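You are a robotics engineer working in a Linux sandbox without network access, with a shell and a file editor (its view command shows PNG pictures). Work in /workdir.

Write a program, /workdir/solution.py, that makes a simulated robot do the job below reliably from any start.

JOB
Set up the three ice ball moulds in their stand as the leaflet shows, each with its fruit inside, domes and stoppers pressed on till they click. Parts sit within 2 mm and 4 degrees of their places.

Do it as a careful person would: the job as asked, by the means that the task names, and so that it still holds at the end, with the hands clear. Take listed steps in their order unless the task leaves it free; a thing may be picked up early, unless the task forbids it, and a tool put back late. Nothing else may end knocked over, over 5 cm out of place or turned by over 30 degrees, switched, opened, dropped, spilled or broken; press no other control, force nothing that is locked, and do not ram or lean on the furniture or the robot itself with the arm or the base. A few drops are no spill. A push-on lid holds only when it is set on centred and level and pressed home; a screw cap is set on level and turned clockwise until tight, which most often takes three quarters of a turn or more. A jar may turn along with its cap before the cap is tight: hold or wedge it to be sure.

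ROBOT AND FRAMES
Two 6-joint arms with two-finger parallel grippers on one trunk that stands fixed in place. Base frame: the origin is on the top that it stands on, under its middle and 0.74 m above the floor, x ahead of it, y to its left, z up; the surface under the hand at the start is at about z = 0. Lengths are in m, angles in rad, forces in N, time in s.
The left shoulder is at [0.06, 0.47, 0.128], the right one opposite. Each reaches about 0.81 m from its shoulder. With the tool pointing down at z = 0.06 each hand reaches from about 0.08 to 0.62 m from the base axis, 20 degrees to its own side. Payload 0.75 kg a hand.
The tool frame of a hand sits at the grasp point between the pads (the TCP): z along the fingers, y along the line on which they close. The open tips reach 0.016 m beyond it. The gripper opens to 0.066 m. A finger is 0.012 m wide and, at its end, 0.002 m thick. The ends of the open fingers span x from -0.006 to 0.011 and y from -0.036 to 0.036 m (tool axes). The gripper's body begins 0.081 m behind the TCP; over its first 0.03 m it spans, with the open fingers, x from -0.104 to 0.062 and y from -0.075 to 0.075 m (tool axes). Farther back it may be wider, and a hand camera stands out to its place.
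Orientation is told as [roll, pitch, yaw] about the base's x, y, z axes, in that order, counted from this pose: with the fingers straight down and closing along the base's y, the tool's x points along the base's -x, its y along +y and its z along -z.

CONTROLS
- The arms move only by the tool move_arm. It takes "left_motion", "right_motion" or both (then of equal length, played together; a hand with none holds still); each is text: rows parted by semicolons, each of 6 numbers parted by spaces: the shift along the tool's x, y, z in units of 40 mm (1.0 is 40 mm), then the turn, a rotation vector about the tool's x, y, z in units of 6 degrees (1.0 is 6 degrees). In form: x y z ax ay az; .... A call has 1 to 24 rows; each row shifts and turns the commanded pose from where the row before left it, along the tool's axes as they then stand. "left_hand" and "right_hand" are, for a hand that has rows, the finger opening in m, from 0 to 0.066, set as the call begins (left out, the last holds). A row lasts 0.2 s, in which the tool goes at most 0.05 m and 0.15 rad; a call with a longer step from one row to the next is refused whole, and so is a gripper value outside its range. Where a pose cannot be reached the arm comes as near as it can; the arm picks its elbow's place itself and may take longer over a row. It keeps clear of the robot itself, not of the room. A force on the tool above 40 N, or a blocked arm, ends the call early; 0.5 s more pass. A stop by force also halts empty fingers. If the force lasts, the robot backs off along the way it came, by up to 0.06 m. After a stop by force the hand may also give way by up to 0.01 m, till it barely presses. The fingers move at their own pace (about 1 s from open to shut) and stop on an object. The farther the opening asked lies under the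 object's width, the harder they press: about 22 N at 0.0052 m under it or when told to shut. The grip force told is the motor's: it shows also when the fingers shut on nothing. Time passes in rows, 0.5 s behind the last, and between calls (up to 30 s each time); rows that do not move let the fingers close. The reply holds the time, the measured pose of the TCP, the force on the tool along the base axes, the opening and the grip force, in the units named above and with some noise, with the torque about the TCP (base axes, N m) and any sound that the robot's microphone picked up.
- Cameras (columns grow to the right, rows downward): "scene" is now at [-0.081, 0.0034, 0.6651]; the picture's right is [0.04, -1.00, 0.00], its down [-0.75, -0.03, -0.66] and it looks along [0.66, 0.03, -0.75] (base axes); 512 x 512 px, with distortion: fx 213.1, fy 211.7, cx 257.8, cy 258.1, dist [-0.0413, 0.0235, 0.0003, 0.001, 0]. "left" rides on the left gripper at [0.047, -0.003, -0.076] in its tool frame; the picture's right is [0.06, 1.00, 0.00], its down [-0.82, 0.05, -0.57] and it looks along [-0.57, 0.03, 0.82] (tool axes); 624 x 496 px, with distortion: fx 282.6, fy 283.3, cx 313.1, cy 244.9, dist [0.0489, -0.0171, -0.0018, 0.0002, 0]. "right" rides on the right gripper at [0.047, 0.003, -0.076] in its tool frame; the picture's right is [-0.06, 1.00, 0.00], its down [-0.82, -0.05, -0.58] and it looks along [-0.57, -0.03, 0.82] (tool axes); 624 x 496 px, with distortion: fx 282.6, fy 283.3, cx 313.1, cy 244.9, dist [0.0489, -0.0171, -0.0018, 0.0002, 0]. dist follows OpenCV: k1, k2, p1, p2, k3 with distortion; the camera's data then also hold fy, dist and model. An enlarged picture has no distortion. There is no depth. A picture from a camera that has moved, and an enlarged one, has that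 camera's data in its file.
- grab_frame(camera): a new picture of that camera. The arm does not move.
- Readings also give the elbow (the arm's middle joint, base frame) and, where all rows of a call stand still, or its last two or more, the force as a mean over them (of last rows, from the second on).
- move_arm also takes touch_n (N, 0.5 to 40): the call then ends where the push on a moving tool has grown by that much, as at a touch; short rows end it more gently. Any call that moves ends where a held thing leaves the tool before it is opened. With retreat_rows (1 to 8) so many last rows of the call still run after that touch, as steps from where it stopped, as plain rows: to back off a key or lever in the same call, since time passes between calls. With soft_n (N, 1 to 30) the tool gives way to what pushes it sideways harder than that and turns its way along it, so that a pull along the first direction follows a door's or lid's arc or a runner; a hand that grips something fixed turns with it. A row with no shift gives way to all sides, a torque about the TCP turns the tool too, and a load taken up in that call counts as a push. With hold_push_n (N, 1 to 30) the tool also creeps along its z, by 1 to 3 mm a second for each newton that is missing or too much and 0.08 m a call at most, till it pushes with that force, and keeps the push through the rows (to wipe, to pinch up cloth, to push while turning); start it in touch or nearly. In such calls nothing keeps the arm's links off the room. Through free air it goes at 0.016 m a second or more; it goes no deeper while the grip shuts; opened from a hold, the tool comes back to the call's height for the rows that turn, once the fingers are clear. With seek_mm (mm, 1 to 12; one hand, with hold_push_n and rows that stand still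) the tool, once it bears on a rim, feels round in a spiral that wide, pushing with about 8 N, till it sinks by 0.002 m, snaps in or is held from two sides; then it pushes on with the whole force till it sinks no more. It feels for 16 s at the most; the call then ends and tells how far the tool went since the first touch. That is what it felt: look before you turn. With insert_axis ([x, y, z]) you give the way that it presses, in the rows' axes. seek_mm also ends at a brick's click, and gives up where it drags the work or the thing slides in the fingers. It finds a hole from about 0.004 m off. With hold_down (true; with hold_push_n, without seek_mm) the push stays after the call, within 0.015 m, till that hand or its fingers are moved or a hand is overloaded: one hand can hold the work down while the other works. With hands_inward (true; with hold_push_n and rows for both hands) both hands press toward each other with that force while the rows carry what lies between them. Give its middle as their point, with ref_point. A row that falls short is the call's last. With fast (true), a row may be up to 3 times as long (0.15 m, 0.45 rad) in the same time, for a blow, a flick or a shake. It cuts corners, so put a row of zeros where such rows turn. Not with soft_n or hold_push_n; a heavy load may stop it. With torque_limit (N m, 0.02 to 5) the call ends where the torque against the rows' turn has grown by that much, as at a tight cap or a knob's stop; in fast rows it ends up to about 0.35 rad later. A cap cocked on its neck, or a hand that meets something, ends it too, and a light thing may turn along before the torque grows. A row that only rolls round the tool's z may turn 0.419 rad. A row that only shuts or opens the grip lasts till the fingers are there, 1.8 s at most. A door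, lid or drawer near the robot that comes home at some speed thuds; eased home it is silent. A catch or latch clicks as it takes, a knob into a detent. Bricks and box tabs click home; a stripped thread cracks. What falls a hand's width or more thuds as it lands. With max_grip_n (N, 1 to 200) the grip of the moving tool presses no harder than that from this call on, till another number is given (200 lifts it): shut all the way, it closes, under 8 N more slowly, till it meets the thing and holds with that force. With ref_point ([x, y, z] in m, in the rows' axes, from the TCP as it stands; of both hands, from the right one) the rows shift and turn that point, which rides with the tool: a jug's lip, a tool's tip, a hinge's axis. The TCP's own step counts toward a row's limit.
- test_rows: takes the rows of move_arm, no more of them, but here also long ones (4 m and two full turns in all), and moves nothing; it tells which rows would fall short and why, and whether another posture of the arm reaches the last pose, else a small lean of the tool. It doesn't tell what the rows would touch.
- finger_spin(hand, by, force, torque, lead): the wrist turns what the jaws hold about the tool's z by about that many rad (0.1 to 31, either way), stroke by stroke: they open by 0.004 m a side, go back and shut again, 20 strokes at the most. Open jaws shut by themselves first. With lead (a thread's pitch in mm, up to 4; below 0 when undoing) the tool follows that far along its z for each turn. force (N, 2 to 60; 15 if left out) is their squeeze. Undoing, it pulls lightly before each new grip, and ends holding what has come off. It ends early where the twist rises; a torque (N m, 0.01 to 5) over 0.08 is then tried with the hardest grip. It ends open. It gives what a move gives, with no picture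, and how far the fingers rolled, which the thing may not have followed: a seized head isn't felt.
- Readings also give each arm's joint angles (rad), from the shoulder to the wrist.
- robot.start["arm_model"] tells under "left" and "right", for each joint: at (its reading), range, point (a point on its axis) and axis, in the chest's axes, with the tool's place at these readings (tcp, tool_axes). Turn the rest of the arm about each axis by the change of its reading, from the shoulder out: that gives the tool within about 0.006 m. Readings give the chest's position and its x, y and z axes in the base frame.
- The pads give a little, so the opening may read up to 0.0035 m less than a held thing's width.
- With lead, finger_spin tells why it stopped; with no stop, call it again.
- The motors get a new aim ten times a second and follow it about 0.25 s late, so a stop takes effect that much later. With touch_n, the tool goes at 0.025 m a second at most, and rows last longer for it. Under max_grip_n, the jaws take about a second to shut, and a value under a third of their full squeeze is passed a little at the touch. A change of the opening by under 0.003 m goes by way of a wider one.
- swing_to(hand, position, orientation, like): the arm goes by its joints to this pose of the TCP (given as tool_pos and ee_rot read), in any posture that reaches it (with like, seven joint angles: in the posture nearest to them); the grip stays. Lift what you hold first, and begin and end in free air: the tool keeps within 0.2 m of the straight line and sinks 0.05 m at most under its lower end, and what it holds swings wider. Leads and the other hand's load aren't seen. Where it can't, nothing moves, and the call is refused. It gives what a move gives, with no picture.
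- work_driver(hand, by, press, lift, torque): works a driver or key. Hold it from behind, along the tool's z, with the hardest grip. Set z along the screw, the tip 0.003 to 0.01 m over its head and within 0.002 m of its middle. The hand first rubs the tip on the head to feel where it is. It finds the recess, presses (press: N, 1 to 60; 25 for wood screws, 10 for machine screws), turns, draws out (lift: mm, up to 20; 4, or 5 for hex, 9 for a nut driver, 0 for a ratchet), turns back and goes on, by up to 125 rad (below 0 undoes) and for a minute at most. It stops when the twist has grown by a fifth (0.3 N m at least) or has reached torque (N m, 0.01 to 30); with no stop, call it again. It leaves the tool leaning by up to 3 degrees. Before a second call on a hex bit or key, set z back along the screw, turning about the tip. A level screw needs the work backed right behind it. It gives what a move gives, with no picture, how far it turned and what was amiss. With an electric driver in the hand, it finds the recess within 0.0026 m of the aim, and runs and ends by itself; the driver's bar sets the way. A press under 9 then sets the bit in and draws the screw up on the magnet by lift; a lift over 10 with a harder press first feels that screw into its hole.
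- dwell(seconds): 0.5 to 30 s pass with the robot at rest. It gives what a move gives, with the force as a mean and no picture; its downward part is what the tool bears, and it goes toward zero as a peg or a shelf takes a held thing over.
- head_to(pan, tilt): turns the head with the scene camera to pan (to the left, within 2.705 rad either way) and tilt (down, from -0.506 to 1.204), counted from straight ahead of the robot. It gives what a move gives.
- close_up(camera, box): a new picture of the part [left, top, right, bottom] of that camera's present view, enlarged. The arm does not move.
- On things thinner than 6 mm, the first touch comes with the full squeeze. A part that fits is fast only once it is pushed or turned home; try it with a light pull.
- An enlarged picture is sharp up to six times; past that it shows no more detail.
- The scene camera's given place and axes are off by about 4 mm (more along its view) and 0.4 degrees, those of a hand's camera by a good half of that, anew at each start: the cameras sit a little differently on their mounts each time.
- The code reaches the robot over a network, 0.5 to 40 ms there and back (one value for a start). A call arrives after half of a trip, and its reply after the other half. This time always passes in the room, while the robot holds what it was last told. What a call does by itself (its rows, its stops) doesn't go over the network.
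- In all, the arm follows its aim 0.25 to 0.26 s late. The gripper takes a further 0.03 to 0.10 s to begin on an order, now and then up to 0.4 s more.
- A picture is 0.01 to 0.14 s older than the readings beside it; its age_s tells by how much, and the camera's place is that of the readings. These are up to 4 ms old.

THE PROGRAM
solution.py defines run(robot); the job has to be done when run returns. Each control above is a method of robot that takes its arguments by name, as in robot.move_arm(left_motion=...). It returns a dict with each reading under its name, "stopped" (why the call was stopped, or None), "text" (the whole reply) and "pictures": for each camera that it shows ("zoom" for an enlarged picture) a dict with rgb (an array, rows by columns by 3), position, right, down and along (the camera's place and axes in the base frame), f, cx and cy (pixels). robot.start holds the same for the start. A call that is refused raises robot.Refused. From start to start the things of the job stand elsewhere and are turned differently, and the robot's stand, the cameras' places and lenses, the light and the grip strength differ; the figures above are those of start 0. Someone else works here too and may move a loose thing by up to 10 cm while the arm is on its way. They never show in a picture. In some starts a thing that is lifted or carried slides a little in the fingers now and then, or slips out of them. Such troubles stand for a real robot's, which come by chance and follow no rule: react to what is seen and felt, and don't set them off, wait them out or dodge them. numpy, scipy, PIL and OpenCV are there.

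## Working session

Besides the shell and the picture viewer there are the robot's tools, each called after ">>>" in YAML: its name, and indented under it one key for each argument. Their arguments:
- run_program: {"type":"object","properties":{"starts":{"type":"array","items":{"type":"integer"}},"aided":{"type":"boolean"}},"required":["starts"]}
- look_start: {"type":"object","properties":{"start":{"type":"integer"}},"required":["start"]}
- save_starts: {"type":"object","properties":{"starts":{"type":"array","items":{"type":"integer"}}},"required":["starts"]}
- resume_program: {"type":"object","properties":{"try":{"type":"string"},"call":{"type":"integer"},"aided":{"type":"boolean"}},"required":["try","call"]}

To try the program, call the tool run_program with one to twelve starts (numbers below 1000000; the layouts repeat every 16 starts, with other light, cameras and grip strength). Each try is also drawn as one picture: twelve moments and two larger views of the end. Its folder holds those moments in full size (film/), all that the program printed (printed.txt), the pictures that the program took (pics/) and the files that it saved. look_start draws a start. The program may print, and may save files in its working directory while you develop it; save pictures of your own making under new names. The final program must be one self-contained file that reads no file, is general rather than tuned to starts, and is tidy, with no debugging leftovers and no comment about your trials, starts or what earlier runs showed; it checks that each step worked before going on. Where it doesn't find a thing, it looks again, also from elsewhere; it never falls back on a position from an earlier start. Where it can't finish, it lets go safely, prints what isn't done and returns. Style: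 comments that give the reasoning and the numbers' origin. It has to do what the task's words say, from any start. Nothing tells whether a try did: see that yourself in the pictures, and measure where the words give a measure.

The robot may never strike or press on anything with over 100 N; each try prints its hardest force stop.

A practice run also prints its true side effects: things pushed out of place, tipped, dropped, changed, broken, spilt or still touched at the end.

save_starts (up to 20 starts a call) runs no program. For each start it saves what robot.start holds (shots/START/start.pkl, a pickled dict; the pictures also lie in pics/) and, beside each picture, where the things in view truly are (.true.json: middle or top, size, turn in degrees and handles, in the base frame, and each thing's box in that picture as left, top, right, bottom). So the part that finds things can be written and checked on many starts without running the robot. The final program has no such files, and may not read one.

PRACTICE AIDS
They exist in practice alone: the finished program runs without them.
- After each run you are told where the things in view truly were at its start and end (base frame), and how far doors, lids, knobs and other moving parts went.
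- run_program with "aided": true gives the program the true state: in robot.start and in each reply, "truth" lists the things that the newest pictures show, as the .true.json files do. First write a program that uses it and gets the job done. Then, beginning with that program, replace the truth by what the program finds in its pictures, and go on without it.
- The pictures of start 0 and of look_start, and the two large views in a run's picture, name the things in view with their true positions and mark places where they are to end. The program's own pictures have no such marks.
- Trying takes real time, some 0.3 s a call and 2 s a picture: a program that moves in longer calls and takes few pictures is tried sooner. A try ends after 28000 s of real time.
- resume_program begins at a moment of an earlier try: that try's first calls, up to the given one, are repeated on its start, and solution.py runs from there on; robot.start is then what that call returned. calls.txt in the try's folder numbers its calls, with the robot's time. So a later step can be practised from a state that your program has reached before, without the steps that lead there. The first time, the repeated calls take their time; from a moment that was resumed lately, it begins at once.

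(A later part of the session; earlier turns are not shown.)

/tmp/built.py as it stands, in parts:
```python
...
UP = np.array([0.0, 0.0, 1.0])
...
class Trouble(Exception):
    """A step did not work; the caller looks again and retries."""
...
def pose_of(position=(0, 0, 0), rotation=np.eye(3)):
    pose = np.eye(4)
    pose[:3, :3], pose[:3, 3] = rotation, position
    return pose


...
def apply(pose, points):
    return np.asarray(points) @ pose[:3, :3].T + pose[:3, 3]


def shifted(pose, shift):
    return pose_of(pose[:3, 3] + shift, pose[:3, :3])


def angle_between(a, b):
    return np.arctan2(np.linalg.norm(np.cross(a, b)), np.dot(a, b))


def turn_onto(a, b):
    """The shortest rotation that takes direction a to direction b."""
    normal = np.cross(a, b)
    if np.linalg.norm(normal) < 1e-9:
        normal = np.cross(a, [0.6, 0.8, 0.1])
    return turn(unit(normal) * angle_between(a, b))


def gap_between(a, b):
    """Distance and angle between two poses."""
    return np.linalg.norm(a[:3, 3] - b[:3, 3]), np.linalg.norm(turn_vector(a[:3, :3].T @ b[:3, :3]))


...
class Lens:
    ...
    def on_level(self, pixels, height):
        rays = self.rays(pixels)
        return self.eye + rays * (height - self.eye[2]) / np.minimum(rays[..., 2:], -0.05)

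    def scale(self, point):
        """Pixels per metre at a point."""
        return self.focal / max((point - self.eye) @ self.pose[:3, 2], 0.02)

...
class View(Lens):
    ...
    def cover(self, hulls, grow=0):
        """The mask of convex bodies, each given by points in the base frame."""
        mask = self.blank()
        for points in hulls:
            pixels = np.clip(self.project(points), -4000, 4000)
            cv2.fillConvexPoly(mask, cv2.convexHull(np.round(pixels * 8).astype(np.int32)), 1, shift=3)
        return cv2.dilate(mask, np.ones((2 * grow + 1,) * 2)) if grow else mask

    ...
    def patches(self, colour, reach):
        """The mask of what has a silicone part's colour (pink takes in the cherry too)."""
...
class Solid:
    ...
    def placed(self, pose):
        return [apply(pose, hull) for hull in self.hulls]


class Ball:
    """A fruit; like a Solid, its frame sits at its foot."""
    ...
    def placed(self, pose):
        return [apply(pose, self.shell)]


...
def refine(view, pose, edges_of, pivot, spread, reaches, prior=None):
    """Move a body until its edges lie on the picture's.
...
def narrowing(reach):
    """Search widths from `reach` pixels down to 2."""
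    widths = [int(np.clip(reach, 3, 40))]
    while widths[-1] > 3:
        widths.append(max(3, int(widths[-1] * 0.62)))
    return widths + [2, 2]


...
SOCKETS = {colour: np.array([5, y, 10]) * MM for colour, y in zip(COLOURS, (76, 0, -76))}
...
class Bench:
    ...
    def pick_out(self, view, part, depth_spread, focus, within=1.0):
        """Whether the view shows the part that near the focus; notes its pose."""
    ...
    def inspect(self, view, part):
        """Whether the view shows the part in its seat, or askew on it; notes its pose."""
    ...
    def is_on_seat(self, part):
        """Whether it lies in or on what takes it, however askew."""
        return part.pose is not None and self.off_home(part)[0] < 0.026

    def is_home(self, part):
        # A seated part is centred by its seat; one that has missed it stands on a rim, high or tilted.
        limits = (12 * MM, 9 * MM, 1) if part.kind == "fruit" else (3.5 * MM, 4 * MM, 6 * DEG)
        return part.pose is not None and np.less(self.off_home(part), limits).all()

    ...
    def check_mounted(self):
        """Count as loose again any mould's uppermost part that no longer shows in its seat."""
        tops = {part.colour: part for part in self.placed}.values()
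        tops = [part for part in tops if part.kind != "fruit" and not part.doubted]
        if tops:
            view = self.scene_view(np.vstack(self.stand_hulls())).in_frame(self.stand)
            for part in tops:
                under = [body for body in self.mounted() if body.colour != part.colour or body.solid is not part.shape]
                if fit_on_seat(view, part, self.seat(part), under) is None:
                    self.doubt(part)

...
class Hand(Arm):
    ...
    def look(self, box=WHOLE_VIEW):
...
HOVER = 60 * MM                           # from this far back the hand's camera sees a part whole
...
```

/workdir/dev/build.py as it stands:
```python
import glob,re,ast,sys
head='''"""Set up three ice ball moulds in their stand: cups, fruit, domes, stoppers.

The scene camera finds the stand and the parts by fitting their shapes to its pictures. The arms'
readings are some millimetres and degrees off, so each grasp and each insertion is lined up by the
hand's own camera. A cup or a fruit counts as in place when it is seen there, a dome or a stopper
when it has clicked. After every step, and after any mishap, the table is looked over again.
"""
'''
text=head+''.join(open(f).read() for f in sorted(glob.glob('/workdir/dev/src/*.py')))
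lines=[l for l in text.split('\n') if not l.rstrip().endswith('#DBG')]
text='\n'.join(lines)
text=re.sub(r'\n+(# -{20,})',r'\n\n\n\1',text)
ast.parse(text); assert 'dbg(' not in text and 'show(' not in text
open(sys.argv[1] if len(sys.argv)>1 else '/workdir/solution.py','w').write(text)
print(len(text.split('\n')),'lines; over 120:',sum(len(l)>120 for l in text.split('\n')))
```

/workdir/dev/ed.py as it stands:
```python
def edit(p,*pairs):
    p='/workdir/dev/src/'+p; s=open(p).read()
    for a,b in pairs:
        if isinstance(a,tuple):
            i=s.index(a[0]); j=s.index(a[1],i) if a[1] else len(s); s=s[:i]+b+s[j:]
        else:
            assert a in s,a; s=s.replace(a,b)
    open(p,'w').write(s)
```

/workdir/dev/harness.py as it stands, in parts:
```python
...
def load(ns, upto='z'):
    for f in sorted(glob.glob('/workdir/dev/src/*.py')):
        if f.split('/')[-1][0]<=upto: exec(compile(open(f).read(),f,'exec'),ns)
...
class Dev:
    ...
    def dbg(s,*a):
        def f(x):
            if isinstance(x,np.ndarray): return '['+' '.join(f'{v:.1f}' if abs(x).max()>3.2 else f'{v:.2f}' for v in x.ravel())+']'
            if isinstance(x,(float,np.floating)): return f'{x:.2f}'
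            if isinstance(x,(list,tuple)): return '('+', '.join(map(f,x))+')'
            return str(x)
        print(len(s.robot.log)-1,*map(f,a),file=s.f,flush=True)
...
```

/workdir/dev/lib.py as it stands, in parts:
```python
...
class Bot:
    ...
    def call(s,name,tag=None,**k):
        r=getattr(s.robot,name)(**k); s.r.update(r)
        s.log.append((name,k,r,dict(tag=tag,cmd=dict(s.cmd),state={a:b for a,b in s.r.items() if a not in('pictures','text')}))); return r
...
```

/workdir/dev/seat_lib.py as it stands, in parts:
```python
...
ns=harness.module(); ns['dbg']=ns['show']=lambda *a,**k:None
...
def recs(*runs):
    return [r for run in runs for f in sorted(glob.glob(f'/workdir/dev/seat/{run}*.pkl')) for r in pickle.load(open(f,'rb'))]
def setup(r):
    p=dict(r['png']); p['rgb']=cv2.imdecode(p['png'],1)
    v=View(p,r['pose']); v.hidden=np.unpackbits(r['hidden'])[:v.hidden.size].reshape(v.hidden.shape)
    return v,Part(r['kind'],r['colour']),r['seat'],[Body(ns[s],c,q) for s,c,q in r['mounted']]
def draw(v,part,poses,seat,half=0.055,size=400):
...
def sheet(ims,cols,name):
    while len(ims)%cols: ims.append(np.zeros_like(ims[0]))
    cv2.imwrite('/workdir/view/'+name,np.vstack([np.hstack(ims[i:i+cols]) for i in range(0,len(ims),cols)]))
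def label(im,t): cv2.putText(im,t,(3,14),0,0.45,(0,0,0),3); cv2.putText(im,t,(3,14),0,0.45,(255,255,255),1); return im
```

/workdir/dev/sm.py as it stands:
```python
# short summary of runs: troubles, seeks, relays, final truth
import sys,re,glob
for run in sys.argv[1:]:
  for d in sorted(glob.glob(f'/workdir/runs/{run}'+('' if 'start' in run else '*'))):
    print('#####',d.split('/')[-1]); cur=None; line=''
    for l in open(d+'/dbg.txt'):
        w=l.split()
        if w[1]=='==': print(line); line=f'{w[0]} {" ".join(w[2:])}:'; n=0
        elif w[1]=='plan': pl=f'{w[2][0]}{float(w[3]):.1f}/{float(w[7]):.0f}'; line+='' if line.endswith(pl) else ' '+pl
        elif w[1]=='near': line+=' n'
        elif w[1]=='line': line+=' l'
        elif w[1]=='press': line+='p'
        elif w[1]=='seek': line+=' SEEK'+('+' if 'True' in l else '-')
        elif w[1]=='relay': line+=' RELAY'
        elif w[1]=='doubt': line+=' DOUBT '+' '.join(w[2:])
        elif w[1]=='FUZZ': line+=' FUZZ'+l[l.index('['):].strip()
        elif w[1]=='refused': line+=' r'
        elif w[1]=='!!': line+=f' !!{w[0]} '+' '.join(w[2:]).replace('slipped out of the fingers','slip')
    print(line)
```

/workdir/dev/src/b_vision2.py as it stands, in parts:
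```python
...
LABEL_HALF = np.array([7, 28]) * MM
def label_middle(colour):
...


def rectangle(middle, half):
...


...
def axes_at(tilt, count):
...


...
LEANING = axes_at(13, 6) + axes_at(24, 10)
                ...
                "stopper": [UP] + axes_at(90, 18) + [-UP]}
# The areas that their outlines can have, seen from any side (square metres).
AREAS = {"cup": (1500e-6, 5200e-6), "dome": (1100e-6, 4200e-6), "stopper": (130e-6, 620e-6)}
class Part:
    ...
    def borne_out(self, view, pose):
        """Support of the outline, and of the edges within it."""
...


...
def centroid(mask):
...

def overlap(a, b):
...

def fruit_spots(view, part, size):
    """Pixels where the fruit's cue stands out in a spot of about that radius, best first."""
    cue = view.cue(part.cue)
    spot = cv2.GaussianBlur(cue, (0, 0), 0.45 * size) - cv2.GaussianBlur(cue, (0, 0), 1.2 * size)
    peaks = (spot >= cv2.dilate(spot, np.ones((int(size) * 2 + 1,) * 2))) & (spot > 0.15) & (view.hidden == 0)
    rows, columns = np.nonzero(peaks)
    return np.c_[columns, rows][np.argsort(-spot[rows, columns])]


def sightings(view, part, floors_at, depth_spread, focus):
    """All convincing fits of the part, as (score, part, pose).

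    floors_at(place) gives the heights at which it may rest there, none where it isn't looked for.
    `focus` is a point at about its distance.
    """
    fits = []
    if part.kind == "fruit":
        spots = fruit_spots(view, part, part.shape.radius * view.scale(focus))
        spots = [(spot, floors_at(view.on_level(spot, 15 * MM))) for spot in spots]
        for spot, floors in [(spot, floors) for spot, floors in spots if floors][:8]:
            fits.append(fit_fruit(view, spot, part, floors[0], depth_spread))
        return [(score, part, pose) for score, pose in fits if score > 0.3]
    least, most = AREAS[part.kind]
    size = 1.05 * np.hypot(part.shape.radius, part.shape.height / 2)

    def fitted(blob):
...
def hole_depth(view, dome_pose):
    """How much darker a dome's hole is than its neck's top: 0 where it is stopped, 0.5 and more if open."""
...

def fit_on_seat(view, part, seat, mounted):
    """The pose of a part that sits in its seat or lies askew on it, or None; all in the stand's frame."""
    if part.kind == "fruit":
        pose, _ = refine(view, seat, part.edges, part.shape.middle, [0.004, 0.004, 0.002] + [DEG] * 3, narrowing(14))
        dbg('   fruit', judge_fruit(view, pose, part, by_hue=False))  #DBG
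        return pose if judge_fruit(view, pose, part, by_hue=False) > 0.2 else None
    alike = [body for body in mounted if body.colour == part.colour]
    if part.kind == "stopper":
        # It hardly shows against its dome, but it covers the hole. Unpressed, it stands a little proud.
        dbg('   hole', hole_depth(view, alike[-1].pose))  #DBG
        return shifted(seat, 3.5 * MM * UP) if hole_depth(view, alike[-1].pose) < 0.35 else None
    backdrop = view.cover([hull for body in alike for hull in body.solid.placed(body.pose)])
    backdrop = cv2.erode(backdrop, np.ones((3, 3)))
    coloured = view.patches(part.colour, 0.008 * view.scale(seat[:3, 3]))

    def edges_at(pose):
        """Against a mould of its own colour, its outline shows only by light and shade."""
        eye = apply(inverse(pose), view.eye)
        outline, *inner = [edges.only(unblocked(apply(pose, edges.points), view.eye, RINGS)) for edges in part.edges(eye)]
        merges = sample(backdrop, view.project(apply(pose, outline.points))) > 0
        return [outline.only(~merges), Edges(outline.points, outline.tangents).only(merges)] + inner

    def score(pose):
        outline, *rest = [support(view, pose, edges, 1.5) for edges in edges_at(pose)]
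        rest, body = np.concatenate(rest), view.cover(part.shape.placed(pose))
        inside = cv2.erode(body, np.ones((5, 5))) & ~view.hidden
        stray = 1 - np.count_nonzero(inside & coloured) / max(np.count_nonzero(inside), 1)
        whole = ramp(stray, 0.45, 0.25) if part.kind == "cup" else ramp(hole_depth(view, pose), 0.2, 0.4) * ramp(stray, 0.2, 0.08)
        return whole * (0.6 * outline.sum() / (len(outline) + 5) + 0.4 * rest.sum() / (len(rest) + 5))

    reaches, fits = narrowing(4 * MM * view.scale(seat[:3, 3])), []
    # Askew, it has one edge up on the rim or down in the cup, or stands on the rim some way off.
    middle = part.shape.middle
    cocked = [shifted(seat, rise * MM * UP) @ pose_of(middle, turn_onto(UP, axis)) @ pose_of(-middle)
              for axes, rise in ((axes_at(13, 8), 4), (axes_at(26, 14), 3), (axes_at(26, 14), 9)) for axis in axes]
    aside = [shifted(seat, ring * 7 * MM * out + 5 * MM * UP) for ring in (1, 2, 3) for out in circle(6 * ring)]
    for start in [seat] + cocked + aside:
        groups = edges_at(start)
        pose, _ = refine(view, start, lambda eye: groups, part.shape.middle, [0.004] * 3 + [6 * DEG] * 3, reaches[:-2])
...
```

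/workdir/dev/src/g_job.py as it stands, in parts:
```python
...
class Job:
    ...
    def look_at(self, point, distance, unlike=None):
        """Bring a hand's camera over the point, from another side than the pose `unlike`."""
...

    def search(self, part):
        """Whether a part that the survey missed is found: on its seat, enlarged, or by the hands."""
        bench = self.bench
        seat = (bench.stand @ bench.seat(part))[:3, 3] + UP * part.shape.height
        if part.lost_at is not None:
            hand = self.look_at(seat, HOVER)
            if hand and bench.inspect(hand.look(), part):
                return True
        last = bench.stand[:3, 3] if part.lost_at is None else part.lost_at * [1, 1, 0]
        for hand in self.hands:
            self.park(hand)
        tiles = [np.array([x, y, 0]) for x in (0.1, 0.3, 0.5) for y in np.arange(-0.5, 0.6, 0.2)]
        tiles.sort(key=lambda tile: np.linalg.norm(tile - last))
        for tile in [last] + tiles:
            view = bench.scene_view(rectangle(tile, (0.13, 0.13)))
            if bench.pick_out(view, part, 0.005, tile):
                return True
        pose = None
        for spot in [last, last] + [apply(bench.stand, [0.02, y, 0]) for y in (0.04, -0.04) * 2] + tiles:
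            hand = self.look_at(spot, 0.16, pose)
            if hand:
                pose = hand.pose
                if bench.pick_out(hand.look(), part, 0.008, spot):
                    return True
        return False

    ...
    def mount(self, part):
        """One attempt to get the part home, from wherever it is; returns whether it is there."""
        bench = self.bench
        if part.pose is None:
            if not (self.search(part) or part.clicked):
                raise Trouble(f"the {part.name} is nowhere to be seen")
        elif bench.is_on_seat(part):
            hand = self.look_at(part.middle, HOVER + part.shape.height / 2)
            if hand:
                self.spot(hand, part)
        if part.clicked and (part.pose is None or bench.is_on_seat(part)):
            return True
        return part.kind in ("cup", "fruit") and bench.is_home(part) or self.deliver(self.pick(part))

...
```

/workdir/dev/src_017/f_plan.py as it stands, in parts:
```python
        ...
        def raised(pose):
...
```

```bash
cd /workdir/dev; cat > t.py <<'EOF'
from seat_lib import *
R={(r['run'][-2:],r['call']):r for r in recs('031')}
ims=[]
for run,ref,calls in (('13',372,(372,375,429,474,707,715)),('16',899,(899,469,895,923,932,937))):
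    v,part,seat,m=setup(R[run,ref]); p0=fit_on_seat(v,part,seat,m)
    for c in calls:
        v,part,seat,m=setup(R[run,c])
        p,_=refine(v,p0,part.edges,part.shape.middle,[0.003]*3+[3*DEG]*3,(10,6,4,3,2))
        o,i=part.borne_out(v,p)
        print(run,c,round(hole_depth(v,p),2),o.mean().round(2),i.mean().round(2),((p-p0)[:3,3]/MM).round(1),(p[:3,2]).round(2))
        ims.append(label(draw(v,part,[p],seat,size=330),f"{run} {c}"))
sheet(ims,4,'s1.png')
EOF
python3 t.py
```

```text
13 372 0.75 0.7 0.67 [ 0.7 -0.7 -0.2] [-0.47  0.34  0.81]
13 375 0.76 0.77 0.82 [ 0.8 -0.4  0.6] [-0.47  0.34  0.81]
13 429 0.74 0.75 0.82 [1.  0.1 1.4] [-0.47  0.33  0.82]
13 474 0.74 0.72 0.75 [ 0.2 -0.5  0.6] [-0.48  0.33  0.81]
13 707 0.72 0.56 0.7 [ 0.1 -0.6  0.5] [-0.52  0.37  0.77]
13 715 0.74 0.71 0.65 [ 0.2 -1.  -0.1] [-0.51  0.37  0.78]
16 899 0.76 0.61 0.64 [-0.7 -0.4  0.4] [0.52 0.34 0.79]
16 469 0.63 0.57 0.66 [-0.3 -0.6 -0.1] [0.52 0.34 0.79]
16 895 0.67 0.58 0.66 [-0.4 -0.5 -0.1] [0.52 0.34 0.79]
16 923 0.69 0.62 0.74 [-0.2 -0.5  0.8] [0.51 0.34 0.79]
16 932 0.66 0.58 0.66 [-0.4 -0.5 -0.1] [0.52 0.34 0.79]
16 937 0.73 0.67 0.81 [-0.  -0.4  1.5] [0.51 0.34 0.79]
```

View /workdir/view/s1.png

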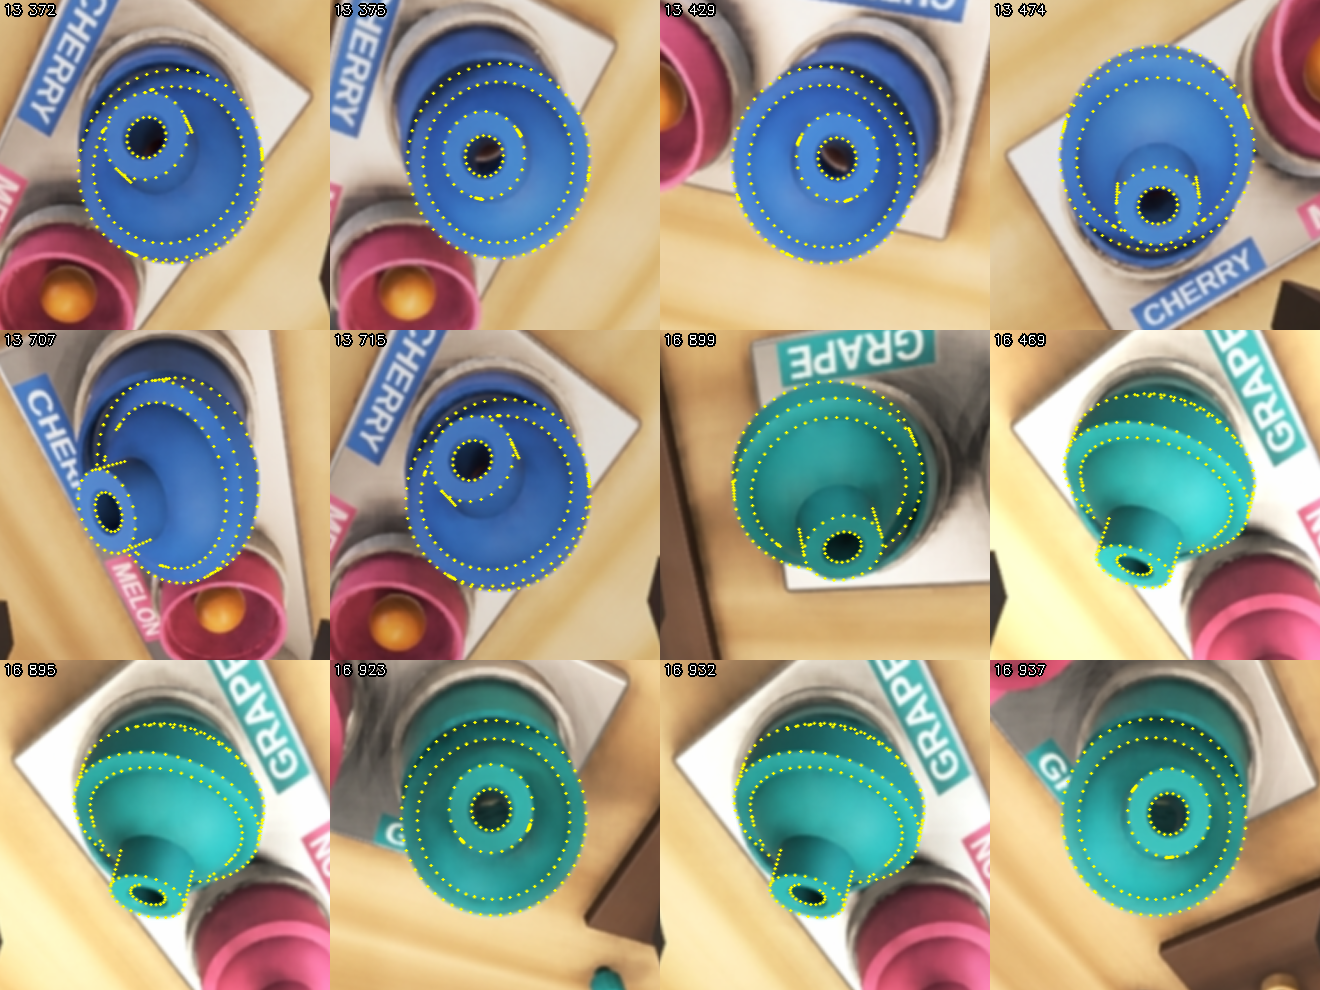

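```bash
cd /workdir/dev; cat > /tmp/e1.py <<'EOF'
from ed import edit
edit('b_vision2.py',
(("def fruit_spots(","def sightings("),'''def spots_of(view, name, size):
    """Pixels where the cue stands out in a spot of about that radius, best first."""
    cue = view.cue(name)
    spot = cv2.GaussianBlur(cue, (0, 0), 0.45 * size) - cv2.GaussianBlur(cue, (0, 0), 1.2 * size)
    peaks = (spot >= cv2.dilate(spot, np.ones((int(size) * 2 + 1,) * 2))) & (spot > 0.15) & (view.hidden == 0)
    rows, columns = np.nonzero(peaks)
    return np.c_[columns, rows][np.argsort(-spot[rows, columns])]


'''),
("fruit_spots(view, part, part.shape.radius","spots_of(view, part.cue, part.shape.radius"),
("def fit_on_seat(",'''def askew_poses(view, part, seat, coloured, backdrop):
    """The likeliest poses of a cup or dome that has missed its seat, by the patch of its colour.

    It stands on the rim, or dips into the seat by up to 50 degrees with its middle hardly raised.
    """
    middle, poses = part.shape.middle, []
    near = view.cover(Ball(96).placed(shifted(seat, middle - 48 * MM * UP))) & ~view.hidden
    if part.kind == "dome":               # its outline merges with the cup's, but its dark hole stands out
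        mark = DOME.height * UP
        pixels = [pixel for pixel in spots_of(view, "dark", 5 * MM * view.scale(seat[:3, 3])) if near[pixel[1], pixel[0]]]
    else:
        mark, pixels = middle, [centroid(coloured & near & ~backdrop)]
    for pixel, axis, rise in itertools.product(pixels[:4], ASKEW_AXES, (3 * MM, 12 * MM)):
        pose = shifted(seat, middle + rise * UP) @ pose_of(rotation=turn_onto(UP, axis)) @ pose_of(-middle)
        poses.append(shifted(pose, view.on_level(pixel, apply(pose, mark)[2]) - apply(pose, mark)))

    def likeness(pose):
        shape = overlap((view.cover(part.shape.placed(pose)) | backdrop) & near, coloured & near)
        return shape + (0.3 * min(hole_depth(view, pose), 0.5) if part.kind == "dome" else 0)

    return sorted([pose for pose in poses if gap_between(pose, seat)[0] < 0.035], key=likeness)[-14:]


def fit_on_seat('''),
(("    backdrop = view.cover([hull for body in alike","    coloured = view.patches(part.colour, 0.008 * view.scale(seat"),
'''    label = rectangle(label_middle(part.colour), LABEL_HALF)
    backdrop = view.cover([label] + [hull for body in alike for hull in body.solid.placed(body.pose)])
    backdrop = cv2.erode(backdrop, np.ones((3, 3)))
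'''),
("Against a mould of its own colour, its","Against its mould or label, its"),
(("    reaches, fits = narrowing(4 * MM * view.scale(seat",None),'''    def fitted(pose):
        for reaches in (narrowing(4 * MM * view.scale(seat[:3, 3]))[:-2], (4, 3, 2), (3, 2)):
            groups = edges_at(pose)
            pose, _ = refine(view, pose, lambda eye: groups, part.shape.middle, [0.004] * 3 + [6 * DEG] * 3, reaches)
        return score(pose), pose

    fits = [fitted(seat)]
    if fits[0][0] < 0.6 or np.greater(gap_between(fits[0][1], seat), (3 * MM, 4 * DEG)).any():
        fits += map(fitted, askew_poses(view, part, seat, coloured, backdrop))
    quality, pose = max(fits, key=lambda fit: fit[0])
    dbg('   on seat', fits[0][0], quality)  #DBG
    return pose if quality > 0.4 else None
'''),
("# The areas that their","ASKEW_AXES = [UP] + LEANING + axes_at(37, 14) + axes_at(50, 16)\n# The areas that their"))
EOF
PYTHONPATH=. python3 /tmp/e1.py
cat > t.py <<'EOF'
from seat_lib import *
import time
ims=[]
ns['dbg']=lambda *a:log.append(a)
def f(p,part,seat): return p is not None and (str(((apply(p,part.shape.middle)-apply(seat,part.shape.middle))/MM).round(1)),round(angle_between(p[:3,2],UP)/DEG))
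for r in recs('031'):
    if r['kind'] in('dome','cup') and r['call'] not in (382,426,436,483,498,621):
        v,part,seat,m=setup(r); log=[]; t=time.time(); p=fit_on_seat(v,part,seat,m); t=time.time()-t
        if t>0.6 or p is None: print(r['run'][-2:],r['call'],r['cam'],part.name,f'{t:.1f}s',np.round(log[-1][1:],2),f(p,part,seat),'was',f(r['res'],part,seat))
EOF
python3 t.py; awk '$1>=262 && $1<=292' ../runs/031_start16/dbg.txt | cut -c1-170
```

```text
13 65 left blue cup 0.7s [0.42 0.72] ('[0.7 1.7 5.6]', 15) was ('[1.  2.7 9.4]', 15)
13 68 left blue cup 0.8s [0.36 0.77] ('[1.2 1.1 4.4]', 17) was ('[1.1 2.  9.8]', 17)
13 145 left pink cup 0.8s [0.66 0.66] ('[-0.2 -0.3 -0.6]', 4) was ('[-0.3 -0.1 -0.6]', 4)
13 172 scene pink cup 0.8s [0.76 0.76] ('[ 0.3 -0.5 -2.3]', 0) was ('[ 0.6 -0.5 -2.8]', 1)
13 372 left blue dome 7.3s [0.   0.82] ('[-1.4  1.1  1.6]', 36) was ('[-4.9  5.8 14.8]', 22)
13 375 left blue dome 5.2s [0.   0.87] ('[-1.3  1.5  2.6]', 36) was False
13 429 left blue dome 5.6s [0.   0.87] ('[-0.7  1.6  3. ]', 35) was False
13 474 left blue dome 6.6s [0.   0.84] ('[-2.2  1.3  2.6]', 36) was False
13 486 left blue dome 6.4s [0.   0.81] ('[-1.5  0.7  1.6]', 37) was ('[-4.6  5.6 12. ]', 26)
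13 707 left blue dome 5.7s [0.   0.82] ('[-3.2  1.7  1.8]', 40) was False
13 715 left blue dome 6.6s [0.  0.8] ('[-2.8  1.6  1.4]', 39) was False
13 811 left pink dome 5.8s [0.75 0.77] ('[2.1 0.6 3.6]', 7) was ('[2.  0.7 3.7]', 7)
13 814 left pink dome 6.4s [0.8 0.8] ('[2.1 0.4 3.4]', 6) was ('[2.1 0.3 3.5]', 6)
13 868 right teal dome 7.0s [0.   0.82] ('[-2.1  1.3  3.8]', 18) was ('[-2.  -2.8  0.5]', 14)
13 871 right teal dome 6.6s [0.   0.84] ('[-1.9  1.5  3.1]', 18) was ('[-1.9  1.5  3.2]', 18)
13 1000 scene teal dome 2.6s [0.   0.01] False was False
13 1003 right teal dome 5.4s [0.   0.35] False was False
16 469 right teal dome 7.6s [0.   0.81] ('[3.  2.5 1.8]', 38) was False
16 578 right teal dome 6.2s [0.   0.82] ('[2.9 2.5 1.9]', 38) was False
16 685 right teal dome 6.1s [0.   0.82] ('[3.  2.6 1.8]', 38) was False
16 808 right teal dome 6.9s [0.   0.82] ('[2.9 2.5 1.8]', 38) was False
16 895 right teal dome 7.6s [0.   0.81] ('[2.9 2.5 1.7]', 38) was ('[3.9 3.1 4. ]', 25)
16 899 left teal dome 6.2s [0.   0.78] ('[2.6 2.2 1.7]', 39) was False
16 907 right teal dome 8.3s [0.   0.81] ('[2.9 2.5 1.8]', 38) was ('[3.9 3.1 4.7]', 22)
16 910 right teal dome 5.2s [0.   0.74] ('[2.6 2.  1.8]', 38) was False
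16 918 right teal dome 7.6s [0.   0.82] ('[2.9 2.5 1.9]', 38) was ('[3.9 3.1 3.9]', 25)
16 923 left teal dome 5.1s [0.   0.81] ('[3.3 2.8 3.4]', 37) was False
16 932 right teal dome 6.5s [0.   0.81] ('[2.9 2.5 1.7]', 38) was ('[3.4 3.4 4.5]', 26)
16 937 left teal dome 4.8s [0.   0.83] ('[3.2 2.6 3.7]', 37) was False
263 !! the melon ball slipped out of the fingers
265   ways (50) 
270    on seat 0.74 0.74
270    on seat 0.77 0.77
270 == melon ball
271   ways (60) 
274   sight ()
274 !! the melon ball is not where it was seen
274   ways (58) 
280    on seat 0.74 0.74
280    on seat 0.77 0.77
280 == melon ball
281   ways (49) 
283   sight ()
283 !! the melon ball is not where it was seen
283   ways (47) 
288    on seat 0.74 0.74
288    on seat 0.77 0.77
288 == melon ball
289   ways (47) 
291    fruit 0.71
291   seat? 0.57 [-2.46 0.04 -0.41] [1.13 1.53 0.00]
291   ways (50) 
```

```bash
cd /workdir/dev; cat > /tmp/e1.py <<'EOF'
from ed import edit
edit('d_bench.py',
("    def is_home(self, part):",'''    def may_be_on_seat(self, part):
        """Whether a part that has been handled is out of sight, seen on its seat, or was let go near it."""
        seat = apply(self.stand, SOCKETS[part.colour])
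        return part.lost_at is not None and (part.pose is None or self.is_on_seat(part)
                                             or np.linalg.norm((part.lost_at - seat)[:2]) < 0.06)

    def is_home(self, part):'''),
('''        tops = {part.colour: part for part in self.placed}.values()
        tops = [part for part in tops if part.kind != "fruit" and not part.doubted]
''','''        covered = [part.colour for part in self.loose if self.may_be_on_seat(part)]
        tops = {part.colour: part for part in self.placed if part.colour not in covered}.values()
        tops = [part for part in tops if part.kind != "fruit" and not part.doubted]
'''))
edit('g_job.py',
(("    def search(self, part):","        last = bench.stand"),'''    def look_in_seat(self, part):
        """Look from close by whether the part is in or on its seat, which the scene camera tells poorly."""
        bench = self.bench
        elsewhere = None if bench.is_on_seat(part) else part.pose
        hand = self.look_at(apply(bench.stand @ bench.seat(part), UP * part.shape.height), HOVER)
        if not (hand and bench.inspect(hand.look(), part)):
            part.pose = elsewhere

    def search(self, part):
        """Whether a part that the survey missed is found in enlarged pictures, or by the hands."""
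        bench = self.bench
'''),
('''            hand = self.look_at(spot, 0.16, pose)
            if hand:
                pose = hand.pose
                if bench.pick_out(hand.look(), part, 0.008, spot):
                    return True
''','''            with contextlib.suppress(Trouble):        # a place that the arm does not get to is left out
                hand = self.look_at(spot, 0.16, pose)
                if hand:
                    pose = hand.pose
                    if bench.pick_out(hand.look(), part, 0.008, spot):
                        return True
'''),
(("        if part.pose is None:\n            if not (self.search(part) or","        if part.clicked and (part.pose is None"),
'''        if bench.may_be_on_seat(part):
            self.look_in_seat(part)
        if part.pose is None and not (self.search(part) or part.clicked):
            raise Trouble(f"the {part.name} is nowhere to be seen")
'''))
EOF
PYTHONPATH=. python3 /tmp/e1.py; python3 build.py /tmp/built.py; sed -i 's/fuzz=1/fuzz=2/' ../solution.py; cat ../solution.py
```

```text
2170 lines; over 120: 20
import sys; sys.path.insert(0,'/workdir/dev')
import harness
def run(robot): harness.live(robot, fuzz=2)
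```

>>> run_program:
  starts: [18,23]
  aided: true

```text
start 18: the program ran to its end; ended at 1898 s after 1427 calls; force stops 0; side effects: none; picture: runs/032_start18/film.png
truly, at the start (base frame, m): mould cup middle [0.211, 0.279, 0.026], turned -91.0 degrees; cherry middle [0.321, 0.343, 0.022], turned 35.0 degrees; mould cup middle [0.399, 0.121, 0.018], turned -32.0 degrees; melon ball middle [0.315, 0.281, 0.023], turned -96.0 degrees; mould cup middle [0.413, 0.474, 0.018], turned 62.0 degrees; green grape middle [0.191, 0.207, 0.01], turned 12.0 degrees; mould dome middle [0.214, -0.322, 0.032], turned -14.0 degrees; mould stopper middle [0.221, -0.193, 0.023], turned 82.0 degrees; mould dome middle [0.304, -0.319, 0.032], turned -144.0 degrees; mould stopper middle [0.416, -0.275, 0.009], turned -98.0 degrees; mould dome middle [0.183, 0.022, 0.021], turned -76.0 degrees; mould stopper middle [0.447, -0.174, 0.012], turned -155.0 degrees; dome board middle [0.3, -0.227, 0.01], turned -97.0 degrees; ice mould stand middle [0.28, 0.05, 0.012], turned -90.0 degrees; ice ball moulds leaflet middle [0.562, 0.08, 0.133], turned -89.0 degrees; fruit board middle [0.325, 0.318, 0.007], turned -90.0 degrees
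truly, at the end (base frame, m): mould cup middle [0.281, 0.123, 0.04], turned -162.0 degrees; cherry middle [0.288, 0.126, 0.037], turned -118.0 degrees; mould cup middle [0.285, 0.05, 0.028], turned 129.0 degrees; melon ball middle [0.284, 0.05, 0.028], turned -23.0 degrees; mould cup middle [0.285, -0.026, 0.028], turned 5.0 degrees; green grape middle [0.26, 0.013, 0.02], turned -121.0 degrees; mould dome middle [0.214, -0.322, 0.032], turned -14.0 degrees; mould stopper middle [0.221, -0.193, 0.023], turned 82.0 degrees; mould dome middle [0.285, 0.05, 0.06], turned -97.0 degrees; mould stopper middle [0.118, 0.141, 0.009], turned 90.0 degrees; mould dome middle [0.183, 0.022, 0.021], turned -76.0 degrees; mould stopper middle [0.447, -0.174, 0.012], turned -155.0 degrees; fruit board middle [0.325, 0.318, 0.007], turned -90.0 degrees; dome board middle [0.3, -0.227, 0.01], turned -97.0 degrees; checked tea towel middle [0.267, 0.7, 0.019], its own corners [[0.354, 0.665, 0.01], [0.28, 0.741, 0.001], [0.174, 0.782, 0.001], [0.284, 0.634, 0.042]], 20% lying open; cocktail napkin middle [0.105, 0.698, 0.015], its own corners [[0.082, 0.72, 0.004], [0.071, 0.82, 0.001], [0.094, 0.636, 0.033], [0.187, 0.652, 0.001]], 32% lying open
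Looking again: the blue cup slipped out of the fingers.
Looking again: the pink cup slipped out of the fingers.
Looking again: the teal cup slipped out of the fingers.
Looking again: the cherry slipped out of the fingers.
Looking again: the cherry is not where it was seen.
Looking again: the cherry is not where it was seen.
Looking again: the cherry is not where it was seen.
Looking again: the left hand has no clear way.
Looking again: the blue cup is not where it was seen.
Looking again: the blue cup is not where it was seen.
Looking again: the blue cup is nowhere to be seen.
Looking again: the blue cup is not where it was seen.
Looking again: the blue cup is not where it was seen.
Looking again: the blue cup is not where it was seen.
Looking again: the blue cup is not where it was seen.
Looking again: the blue cup is not where it was seen.
Looking again: the melon ball is not where it was seen.
Looking again: the melon ball is not where it was seen.
Looking again: the melon ball is not where it was seen.
Looking again: the melon ball is not where it was seen.
Looking again: the grape slipped out of the fingers.
Looking again: the fingers met something at the grape.
Looking again: the fingers met something at the grape.
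Looking again: the fingers met something at the grape.
Looking again: the fingers met something at the grape.
Looking again: the fingers met something at the grape.
Looking again: the fingers met something at the grape.
Looking again: the fingers met something at the grape.
Looking again: the fingers met something at the grape.
Looking again: the pink dome slipped out of the fingers.
Looking again: the pink stopper slipped out of the fingers.
Looking again: the left hand has no clear way.
Looking again: the left hand has no clear way.
Looking again: the left hand has no clear way.
Looking again: the left hand has no clear way.
Looking again: the left hand has no clear way.
Looking again: the left hand has no clear way.
Looking again: the left hand has no clear way.
Not in place: blue cup, cherry, grape, blue dome, teal dome, blue stopper, pink stopper, teal stopper.

start 23: the program ran to its end; ended at 1984 s after 1201 calls; force stops 0; side effects: none; picture: runs/032_start23/film.png
truly, at the start (base frame, m): mould cup middle [0.339, 0.295, 0.029], turned -151.0 degrees; cherry middle [0.256, 0.328, 0.022], turned 8.0 degrees; mould cup middle [0.4, 0.067, 0.018], turned 42.0 degrees; melon ball middle [0.178, 0.299, 0.012], turned 101.0 degrees; mould cup middle [0.233, 0.449, 0.024], turned 145.0 degrees; green grape middle [0.331, 0.472, 0.01], turned -83.0 degrees; mould dome middle [0.411, -0.364, 0.021], turned 95.0 degrees; mould stopper middle [0.446, -0.123, 0.009], turned -86.0 degrees; mould dome middle [0.456, -0.279, 0.021], turned 162.0 degrees; mould stopper middle [0.356, -0.367, 0.012], turned -33.0 degrees; mould dome middle [0.341, -0.261, 0.032], turned 41.0 degrees; mould stopper middle [0.189, -0.03, 0.012], turned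 32.0 degrees; ice mould stand middle [0.28, 0.05, 0.012], turned -90.0 degrees; dome board middle [0.325, -0.218, 0.01], turned -90.0 degrees; fruit board middle [0.319, 0.311, 0.007], turned -93.0 degrees; ice ball moulds leaflet middle [0.583, 0.022, 0.133], turned -85.0 degrees
truly, at the end (base frame, m): mould cup middle [0.285, 0.127, 0.028], turned 106.0 degrees; cherry middle [0.284, 0.127, 0.027], turned -57.0 degrees; mould cup middle [0.285, 0.051, 0.028], turned 58.0 degrees; mould cup middle [0.283, -0.025, 0.036], turned 19.0 degrees; mould dome middle [0.285, 0.127, 0.06], turned 79.0 degrees; mould stopper middle [0.285, 0.127, 0.083], turned 60.0 degrees; mould dome middle [0.285, 0.051, 0.06], turned -172.0 degrees; mould stopper middle [0.285, 0.051, 0.083], turned 106.0 degrees; mould dome middle [0.272, -0.027, 0.066], turned 79.0 degrees; mould stopper middle [0.115, 0.102, 0.009], turned 60.0 degrees; fruit board middle [0.319, 0.311, 0.007], turned -93.0 degrees; dome board middle [0.325, -0.218, 0.01], turned -90.0 degrees; checked tea towel middle [0.267, 0.7, 0.019], its own corners [[0.354, 0.665, 0.01], [0.28, 0.741, 0.001], [0.174, 0.782, 0.001], [0.284, 0.634, 0.042]], 20% lying open; cocktail napkin middle [0.105, 0.698, 0.015], its own corners [[0.082, 0.72, 0.004], [0.071, 0.82, 0.001], [0.094, 0.636, 0.033], [0.187, 0.652, 0.001]], 32% lying open
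Looking again: the blue cup slipped out of the fingers.
Looking again: the teal cup slipped out of the fingers.
Looking again: the cherry slipped out of the fingers.
Looking again: the grape slipped out of the fingers.
Looking again: the blue dome slipped out of the fingers.
Looking again: the pink dome slipped out of the fingers.
Looking again: the teal dome slipped out of the fingers.
Looking again: the blue stopper slipped out of the fingers.
Looking again: the blue stopper does not come true over its seat.
Looking again: the pink stopper slipped out of the fingers.
Looking again: the teal stopper slipped out of the fingers.
Looking again: the teal stopper does not go in.
Looking again: the teal stopper does not go in.
Looking again: the teal stopper does not go in.
Looking again: the teal stopper does not go in.
Looking again: the teal stopper does not go in.
Looking again: the stand is not where it was seen.
Not in place: teal stopper.
```

```bash
cd /workdir/dev; python3 sm.py 032 | cut -c1-260
```

```text
##### 032_start18

35 blue cup: l0.7/10 l0.8/10 n FUZZ[287.0 114.5 82.2] !!54 the blue cup slip
60 blue cup:
68 pink cup: l0.6/0 n FUZZ[304.6 42.0 76.8] !!83 the pink cup slip
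90 pink cup: l0.8/0 l1.5/10 l1.0/10 l lpppp
124 teal cup: l0.7/0 n n FUZZ[278.3 -34.9 84.8] !!144 the teal cup slip
151 teal cup: r1.0/10 l l lpppp
183 cherry: l0.8/0 n l l FUZZ[287.2 121.9 60.5] !!203 the cherry slip
210 cherry: l0.8/0 !!268 the cherry is not where it was seen
273 cherry: l0.8/0 !!326 the cherry is not where it was seen
331 cherry: l1.0/0 !!385 the cherry is not where it was seen
390 cherry: l1.0/0 !!441 the left hand has no clear way DOUBT blue cup
446 blue cup: l1.0/10 !!484 the blue cup is not where it was seen
490 blue cup: l1.1/10 l1.1/0 !!522 the blue cup is not where it was seen
528 blue cup: r r !!647 the blue cup is nowhere to be seen
653 blue cup: l3.5/30 !!713 the blue cup is not where it was seen
719 blue cup: l0.9/10 !!765 the blue cup is not where it was seen
770 blue cup: l1.5/10 l1.1/0 !!802 the blue cup is not where it was seen
807 blue cup: l1.0/10 !!874 the blue cup is not where it was seen
879 blue cup: l0.7/10 !!908 the blue cup is not where it was seen
913 melon ball: l0.6/0 !!916 the melon ball is not where it was seen
921 melon ball: l0.6/0 !!924 the melon ball is not where it was seen
929 melon ball: l0.6/0 !!958 the melon ball is not where it was seen
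963 melon ball: l0.7/0 !!1004 the melon ball is not where it was seen
1009 melon ball: l0.7/0 n n l l
1063 grape: l1.0/0 l1.3/0 n n FUZZ[213.7 24.2 75.0] !!1080 the grape slip
1086 grape: l15.1/0 l15.8/0 n !!1097 the fingers met something at the grape
1103 grape: r16.9/0 n !!1113 the fingers met something at the grape
1119 grape: l17.4/0 n !!1130 the fingers met something at the grape
1136 grape: r17.9/0 n !!1146 the fingers met something at the grape
1152 grape: l16.3/40 l17.5/30 n n !!1168 the fingers met something at the grape
1174 grape: l17.3/0 l17.2/0 n !!1189 the fingers met something at the grape
1195 grape: r18.2/30 r17.4/30 n n !!1211 the fingers met something at the grape
1218 grape: l17.8/40 l18.6/30 n n !!1234 the fingers met something at the grape
1240 pink dome: r0.3/10 n l l FUZZ[287.3 48.6 96.2] !!1261 the pink dome slip
1267 pink dome: l0.0/0 l lppp
1296 pink stopper: r6.0/50 r5.6/50 n FUZZ[219.0 45.1 94.3] !!1315 the pink stopper slip
1322 pink stopper: l11.4/80 l10.7/80 n RELAY
1350 pink stopper: l6.0/50 !!1355 the left hand has no clear way
1361 pink stopper: l6.0/50 !!1366 the left hand has no clear way
1372 pink stopper: l6.0/50 !!1377 the left hand has no clear way
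1383 pink stopper: l6.0/50 !!1388 the left hand has no clear way
1394 pink stopper: l6.0/50 !!1399 the left hand has no clear way
1405 pink stopper: l6.0/50 !!1410 the left hand has no clear way
1416 pink stopper: l6.0/50 !!1421 the left hand has no clear way
##### 032_start23

34 blue cup: l0.5/0 n FUZZ[281.8 117.3 88.8] !!53 the blue cup slip
59 blue cup: l0.8/10 l lpppp
89 pink cup: l0.6/0 n l lpppp
118 teal cup: r r l0.8/10 l0.9/10 n FUZZ[375.6 156.2 74.3] !!135 the teal cup slip
142 teal cup: l0.8/0 n l l lpppp
173 cherry: l0.8/0 l0.9/0 n l FUZZ[286.9 121.9 79.1] !!191 the cherry slip
198 cherry:
206 melon ball: l0.6/0 n n l l
234 grape: l1.3/0 n FUZZ[299.9 -27.6 85.3] !!250 the grape slip
256 grape:
263 blue dome: r1.9/20 n n FUZZ[346.1 76.3 110.4] !!281 the blue dome slip
287 blue dome: l0.2/10 n l l lppp
319 pink dome: r0.3/10 r0.4/10 n l FUZZ[300.3 47.2 116.6] !!338 the pink dome slip
345 pink dome: l0.0/0 l l l l lppp
380 teal dome: r0.0/0 n FUZZ[296.2 -27.9 116.1] !!396 the teal dome slip
403 teal dome: r0.2/10 r0.3/10 l lpp SEEK- SEEK+
435 blue stopper: r11.4/90 r10.6/90 n RELAY FUZZ[400.3 -104.2 49.2] !!453 the blue stopper slip
461 blue stopper: r19.9/90 r18.6/90 n n RELAY
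489 blue stopper: r7.2/50 r5.7/50 n l l l l l l l !!519 the blue stopper does not come true over its seat RELAY
532 blue stopper: l10.8/90 l7.7/50 l6.9/50 n n l l l lpppp
574 pink stopper: r0.7/10 n FUZZ[287.2 50.4 128.7] !!590 the pink stopper slip
597 pink stopper: l11.2/80 l10.5/80 n RELAY
627 pink stopper: l8.6/50 l8.2/50 n n l l l l lpp SEEK+
669 teal stopper: r0.3/0 n n l FUZZ[297.1 -24.9 124.2] !!689 the teal stopper slip
696 teal stopper: l11.1/80 l10.6/80 n n RELAY
730 teal stopper: r6.8/50 r5.4/50 n n l lpp SEEK- SEEK- l lppp SEEK- SEEK- l l lppp SEEK- SEEK- !!793 the teal stopper does not go in RELAY
808 teal stopper: r7.9/50 r6.4/50 n l l l lppp SEEK- SEEK- l l lppp SEEK- SEEK- l l lppp SEEK- SEEK- !!875 the teal stopper does not go in RELAY
891 teal stopper: r6.9/50 r5.4/50 n l l l l lppp SEEK- SEEK- l l l lppp SEEK- SEEK- l l l lppp SEEK- SEEK- !!965 the teal stopper does not go in RELAY
980 teal stopper: r8.9/50 r7.5/50 n l l lppp SEEK- SEEK- l lppp SEEK- SEEK- l l l lppp SEEK- SEEK- !!1045 the teal stopper does not go in RELAY
1060 teal stopper: r10.0/50 r8.6/50 n l lppp SEEK- SEEK- l l lppp SEEK- SEEK- l lppp SEEK- SEEK- !!1121 the teal stopper does not go in RELAY
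1136 teal stopper: l10.8/90 l10.4/90 n RELAY
1163 teal stopper: l6.6/50 l6.0/50 n n n l !!1186 the stand is not where it was seen RELAY
```

```bash
cd /workdir/dev; awk '$1>=54 && $1<=70 || $1>=183 && $1<=275' ../runs/032_start18/dbg.txt | grep -v "ways\|sight ()" | cut -c1-150 | head -60; ls ../runs/032_start18/dbg | tr '\n' ' ' | cut -c1-400
```

```text
54 !! the blue cup slipped out of the fingers
60 == blue cup
63    on seat 0.74 0.74
63   seat? 0.67 [-0.03 -0.23 -0.03] [0.52 1.22 1.21]
68    on seat 0.79 0.79
68 == pink cup
69  plan left 0.55 tilt 3.64 lean 0.00 [-0.79 0.57 1.38 -0.07 1.20 0.63]
183    on seat 0.70 0.70
183    on seat 0.75 0.75
183    on seat 0.75 0.75
183 == cherry
184  plan left 0.84 tilt 0.00 lean 0.00 [-0.46 0.00 2.27 -0.01 0.84 0.04]
186   sight ((0.97, cherry, 7, 0))
186   spot [-1.09 0.59 -0.00] 0.00
187  plan left 0.85 tilt 0.00 lean 0.00 [-0.46 -0.00 2.28 -0.01 0.84 0.04]
189   near 0.91 [0.81 -0.39 -1.34] miss [1.47 -1.24 2.20]
190   down None [-0.75 -0.00 0.36] [0.00 -0.70 1.80]
191   width 19.40 22.00
193   held 0.79 0.80 [-2.7 0.2 4.1] [-0.00 0.00 -0.00]
193    taken [-1.41 0.13 1.65]
194  seat 0.30 [-0.99 0.33 1.79 -0.01 1.00 0.03]
197   held 0.61 0.61 [-0.10 -0.03 -0.20] [-0.00 -0.00 -0.00]
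197    taken [-0.08 -0.03 -0.25]
197   line 0.63 [-2.77 -0.29 0.72] [0.45 0.38 0.20] miss [2.87 0.09 -0.12] 0.00
199   held 0.66 0.66 [-0.84 -0.04 2.16] [0.00 -0.00 0.00]
199    taken [-0.39 -0.07 1.30]
199   line 0.63 [-2.70 0.04 -0.69] [0.50 0.45 0.25] miss [-0.43 -0.54 -1.70] 0.00
200 FUZZ cherry [287.2 121.9 60.5]
203 !! the cherry slipped out of the fingers
210    on seat 0.70 0.77
210    on seat 0.75 0.75
210 == cherry
213    fruit 0.00
213   seat? 0.46 [-2.41 -0.26 -0.18] False
265   sight ((0.40, cherry, 5, 0))
266  plan left 0.85 tilt 0.00 lean 0.00 [-1.42 0.41 1.71 -0.01 0.99 -1.44]
268 !! the cherry is not where it was seen
273    on seat 0.69 0.69
273    on seat 0.75 0.75
273 == cherry
041.jpg 044.jpg 048.jpg 063.jpg 071.jpg 074.jpg 078.jpg 093.jpg 096.jpg 099.jpg 1012.jpg 1038.jpg 1041.jpg 1043.jpg 1047.jpg 105.jpg 1051.jpg 1053.jpg 1058.jpg 1066.jpg 1069.jpg 1071.jpg 1075.jpg 1090.jpg 1093.jpg 1096.jpg 110.jpg 1106.jpg 1109.jpg 1112.jpg 112.jpg 1122.jpg 1126.jpg 1129.jpg 1139.jpg 1142.jpg 1145.jpg 1155.jpg 1159.jpg 1162.jpg 1165.jpg 1167.jpg 1177.jpg 1182.jpg 1185.jpg 1188.jpg
```

```bash
cd /workdir/dev; cat cat.py; cat > pv.py <<'EOF'
# show the pictures taken at calls of a run: pv.py RUN NCOLS call...
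import harness,sys,cv2,numpy as np,glob,pickle
run,cols=sys.argv[1],int(sys.argv[2]); ims=[]; cache={}
for c in map(int,sys.argv[3:]):
    for j in range(c,c+8):
        if j//100 not in cache: cache={j//100:pickle.load(open(f'/workdir/runs/{run}/log{j//100:02d}.pkl','rb'))}
        l=cache[j//100][j%100]
        if l[2]['pictures']: break
    im=cv2.imdecode(list(l[2]['pictures'].values())[0]['rgb'],1)[...,::-1]
    w=1320//cols; h=int(w*0.8); k=min(w/im.shape[1],h/im.shape[0]); im=cv2.resize(im,None,fx=k,fy=k,interpolation=cv2.INTER_AREA)
    o=np.zeros((h,w,3),np.uint8); o[:im.shape[0],:im.shape[1]]=im[:h,:w]
    cv2.putText(o,str(j),(3,16),0,0.55,(0,0,0),3); cv2.putText(o,str(j),(3,16),0,0.55,(255,255,255),1); ims.append(o)
while len(ims)%cols: ims.append(0*ims[0])
cv2.imwrite('/workdir/view/p.png',np.vstack([np.hstack(ims[i:i+cols]) for i in range(0,len(ims),cols)]))
EOF
python3 pv.py 032_start18 3 199 213 265 268 449 916
```

```text
import sys, cv2, numpy as np
# usage: cat.py out ncols files...
out=sys.argv[1]; n=int(sys.argv[2]); fs=sys.argv[3:]
ims=[cv2.imread(f) for f in fs]
H=max(i.shape[0] for i in ims); W=max(i.shape[1] for i in ims)
P=[]
for f,i in zip(fs,ims):
    c=np.zeros((H,W,3),np.uint8); c[:i.shape[0],:i.shape[1]]=i
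    cv2.putText(c,f.split('/')[-1][:-4],(3,14),0,.5,(0,255,0),1); P.append(c)
while len(P)%n: P.append(np.zeros((H,W,3),np.uint8))
cv2.imwrite(out,np.vstack([np.hstack(P[i:i+n]) for i in range(0,len(P),n)]))
```

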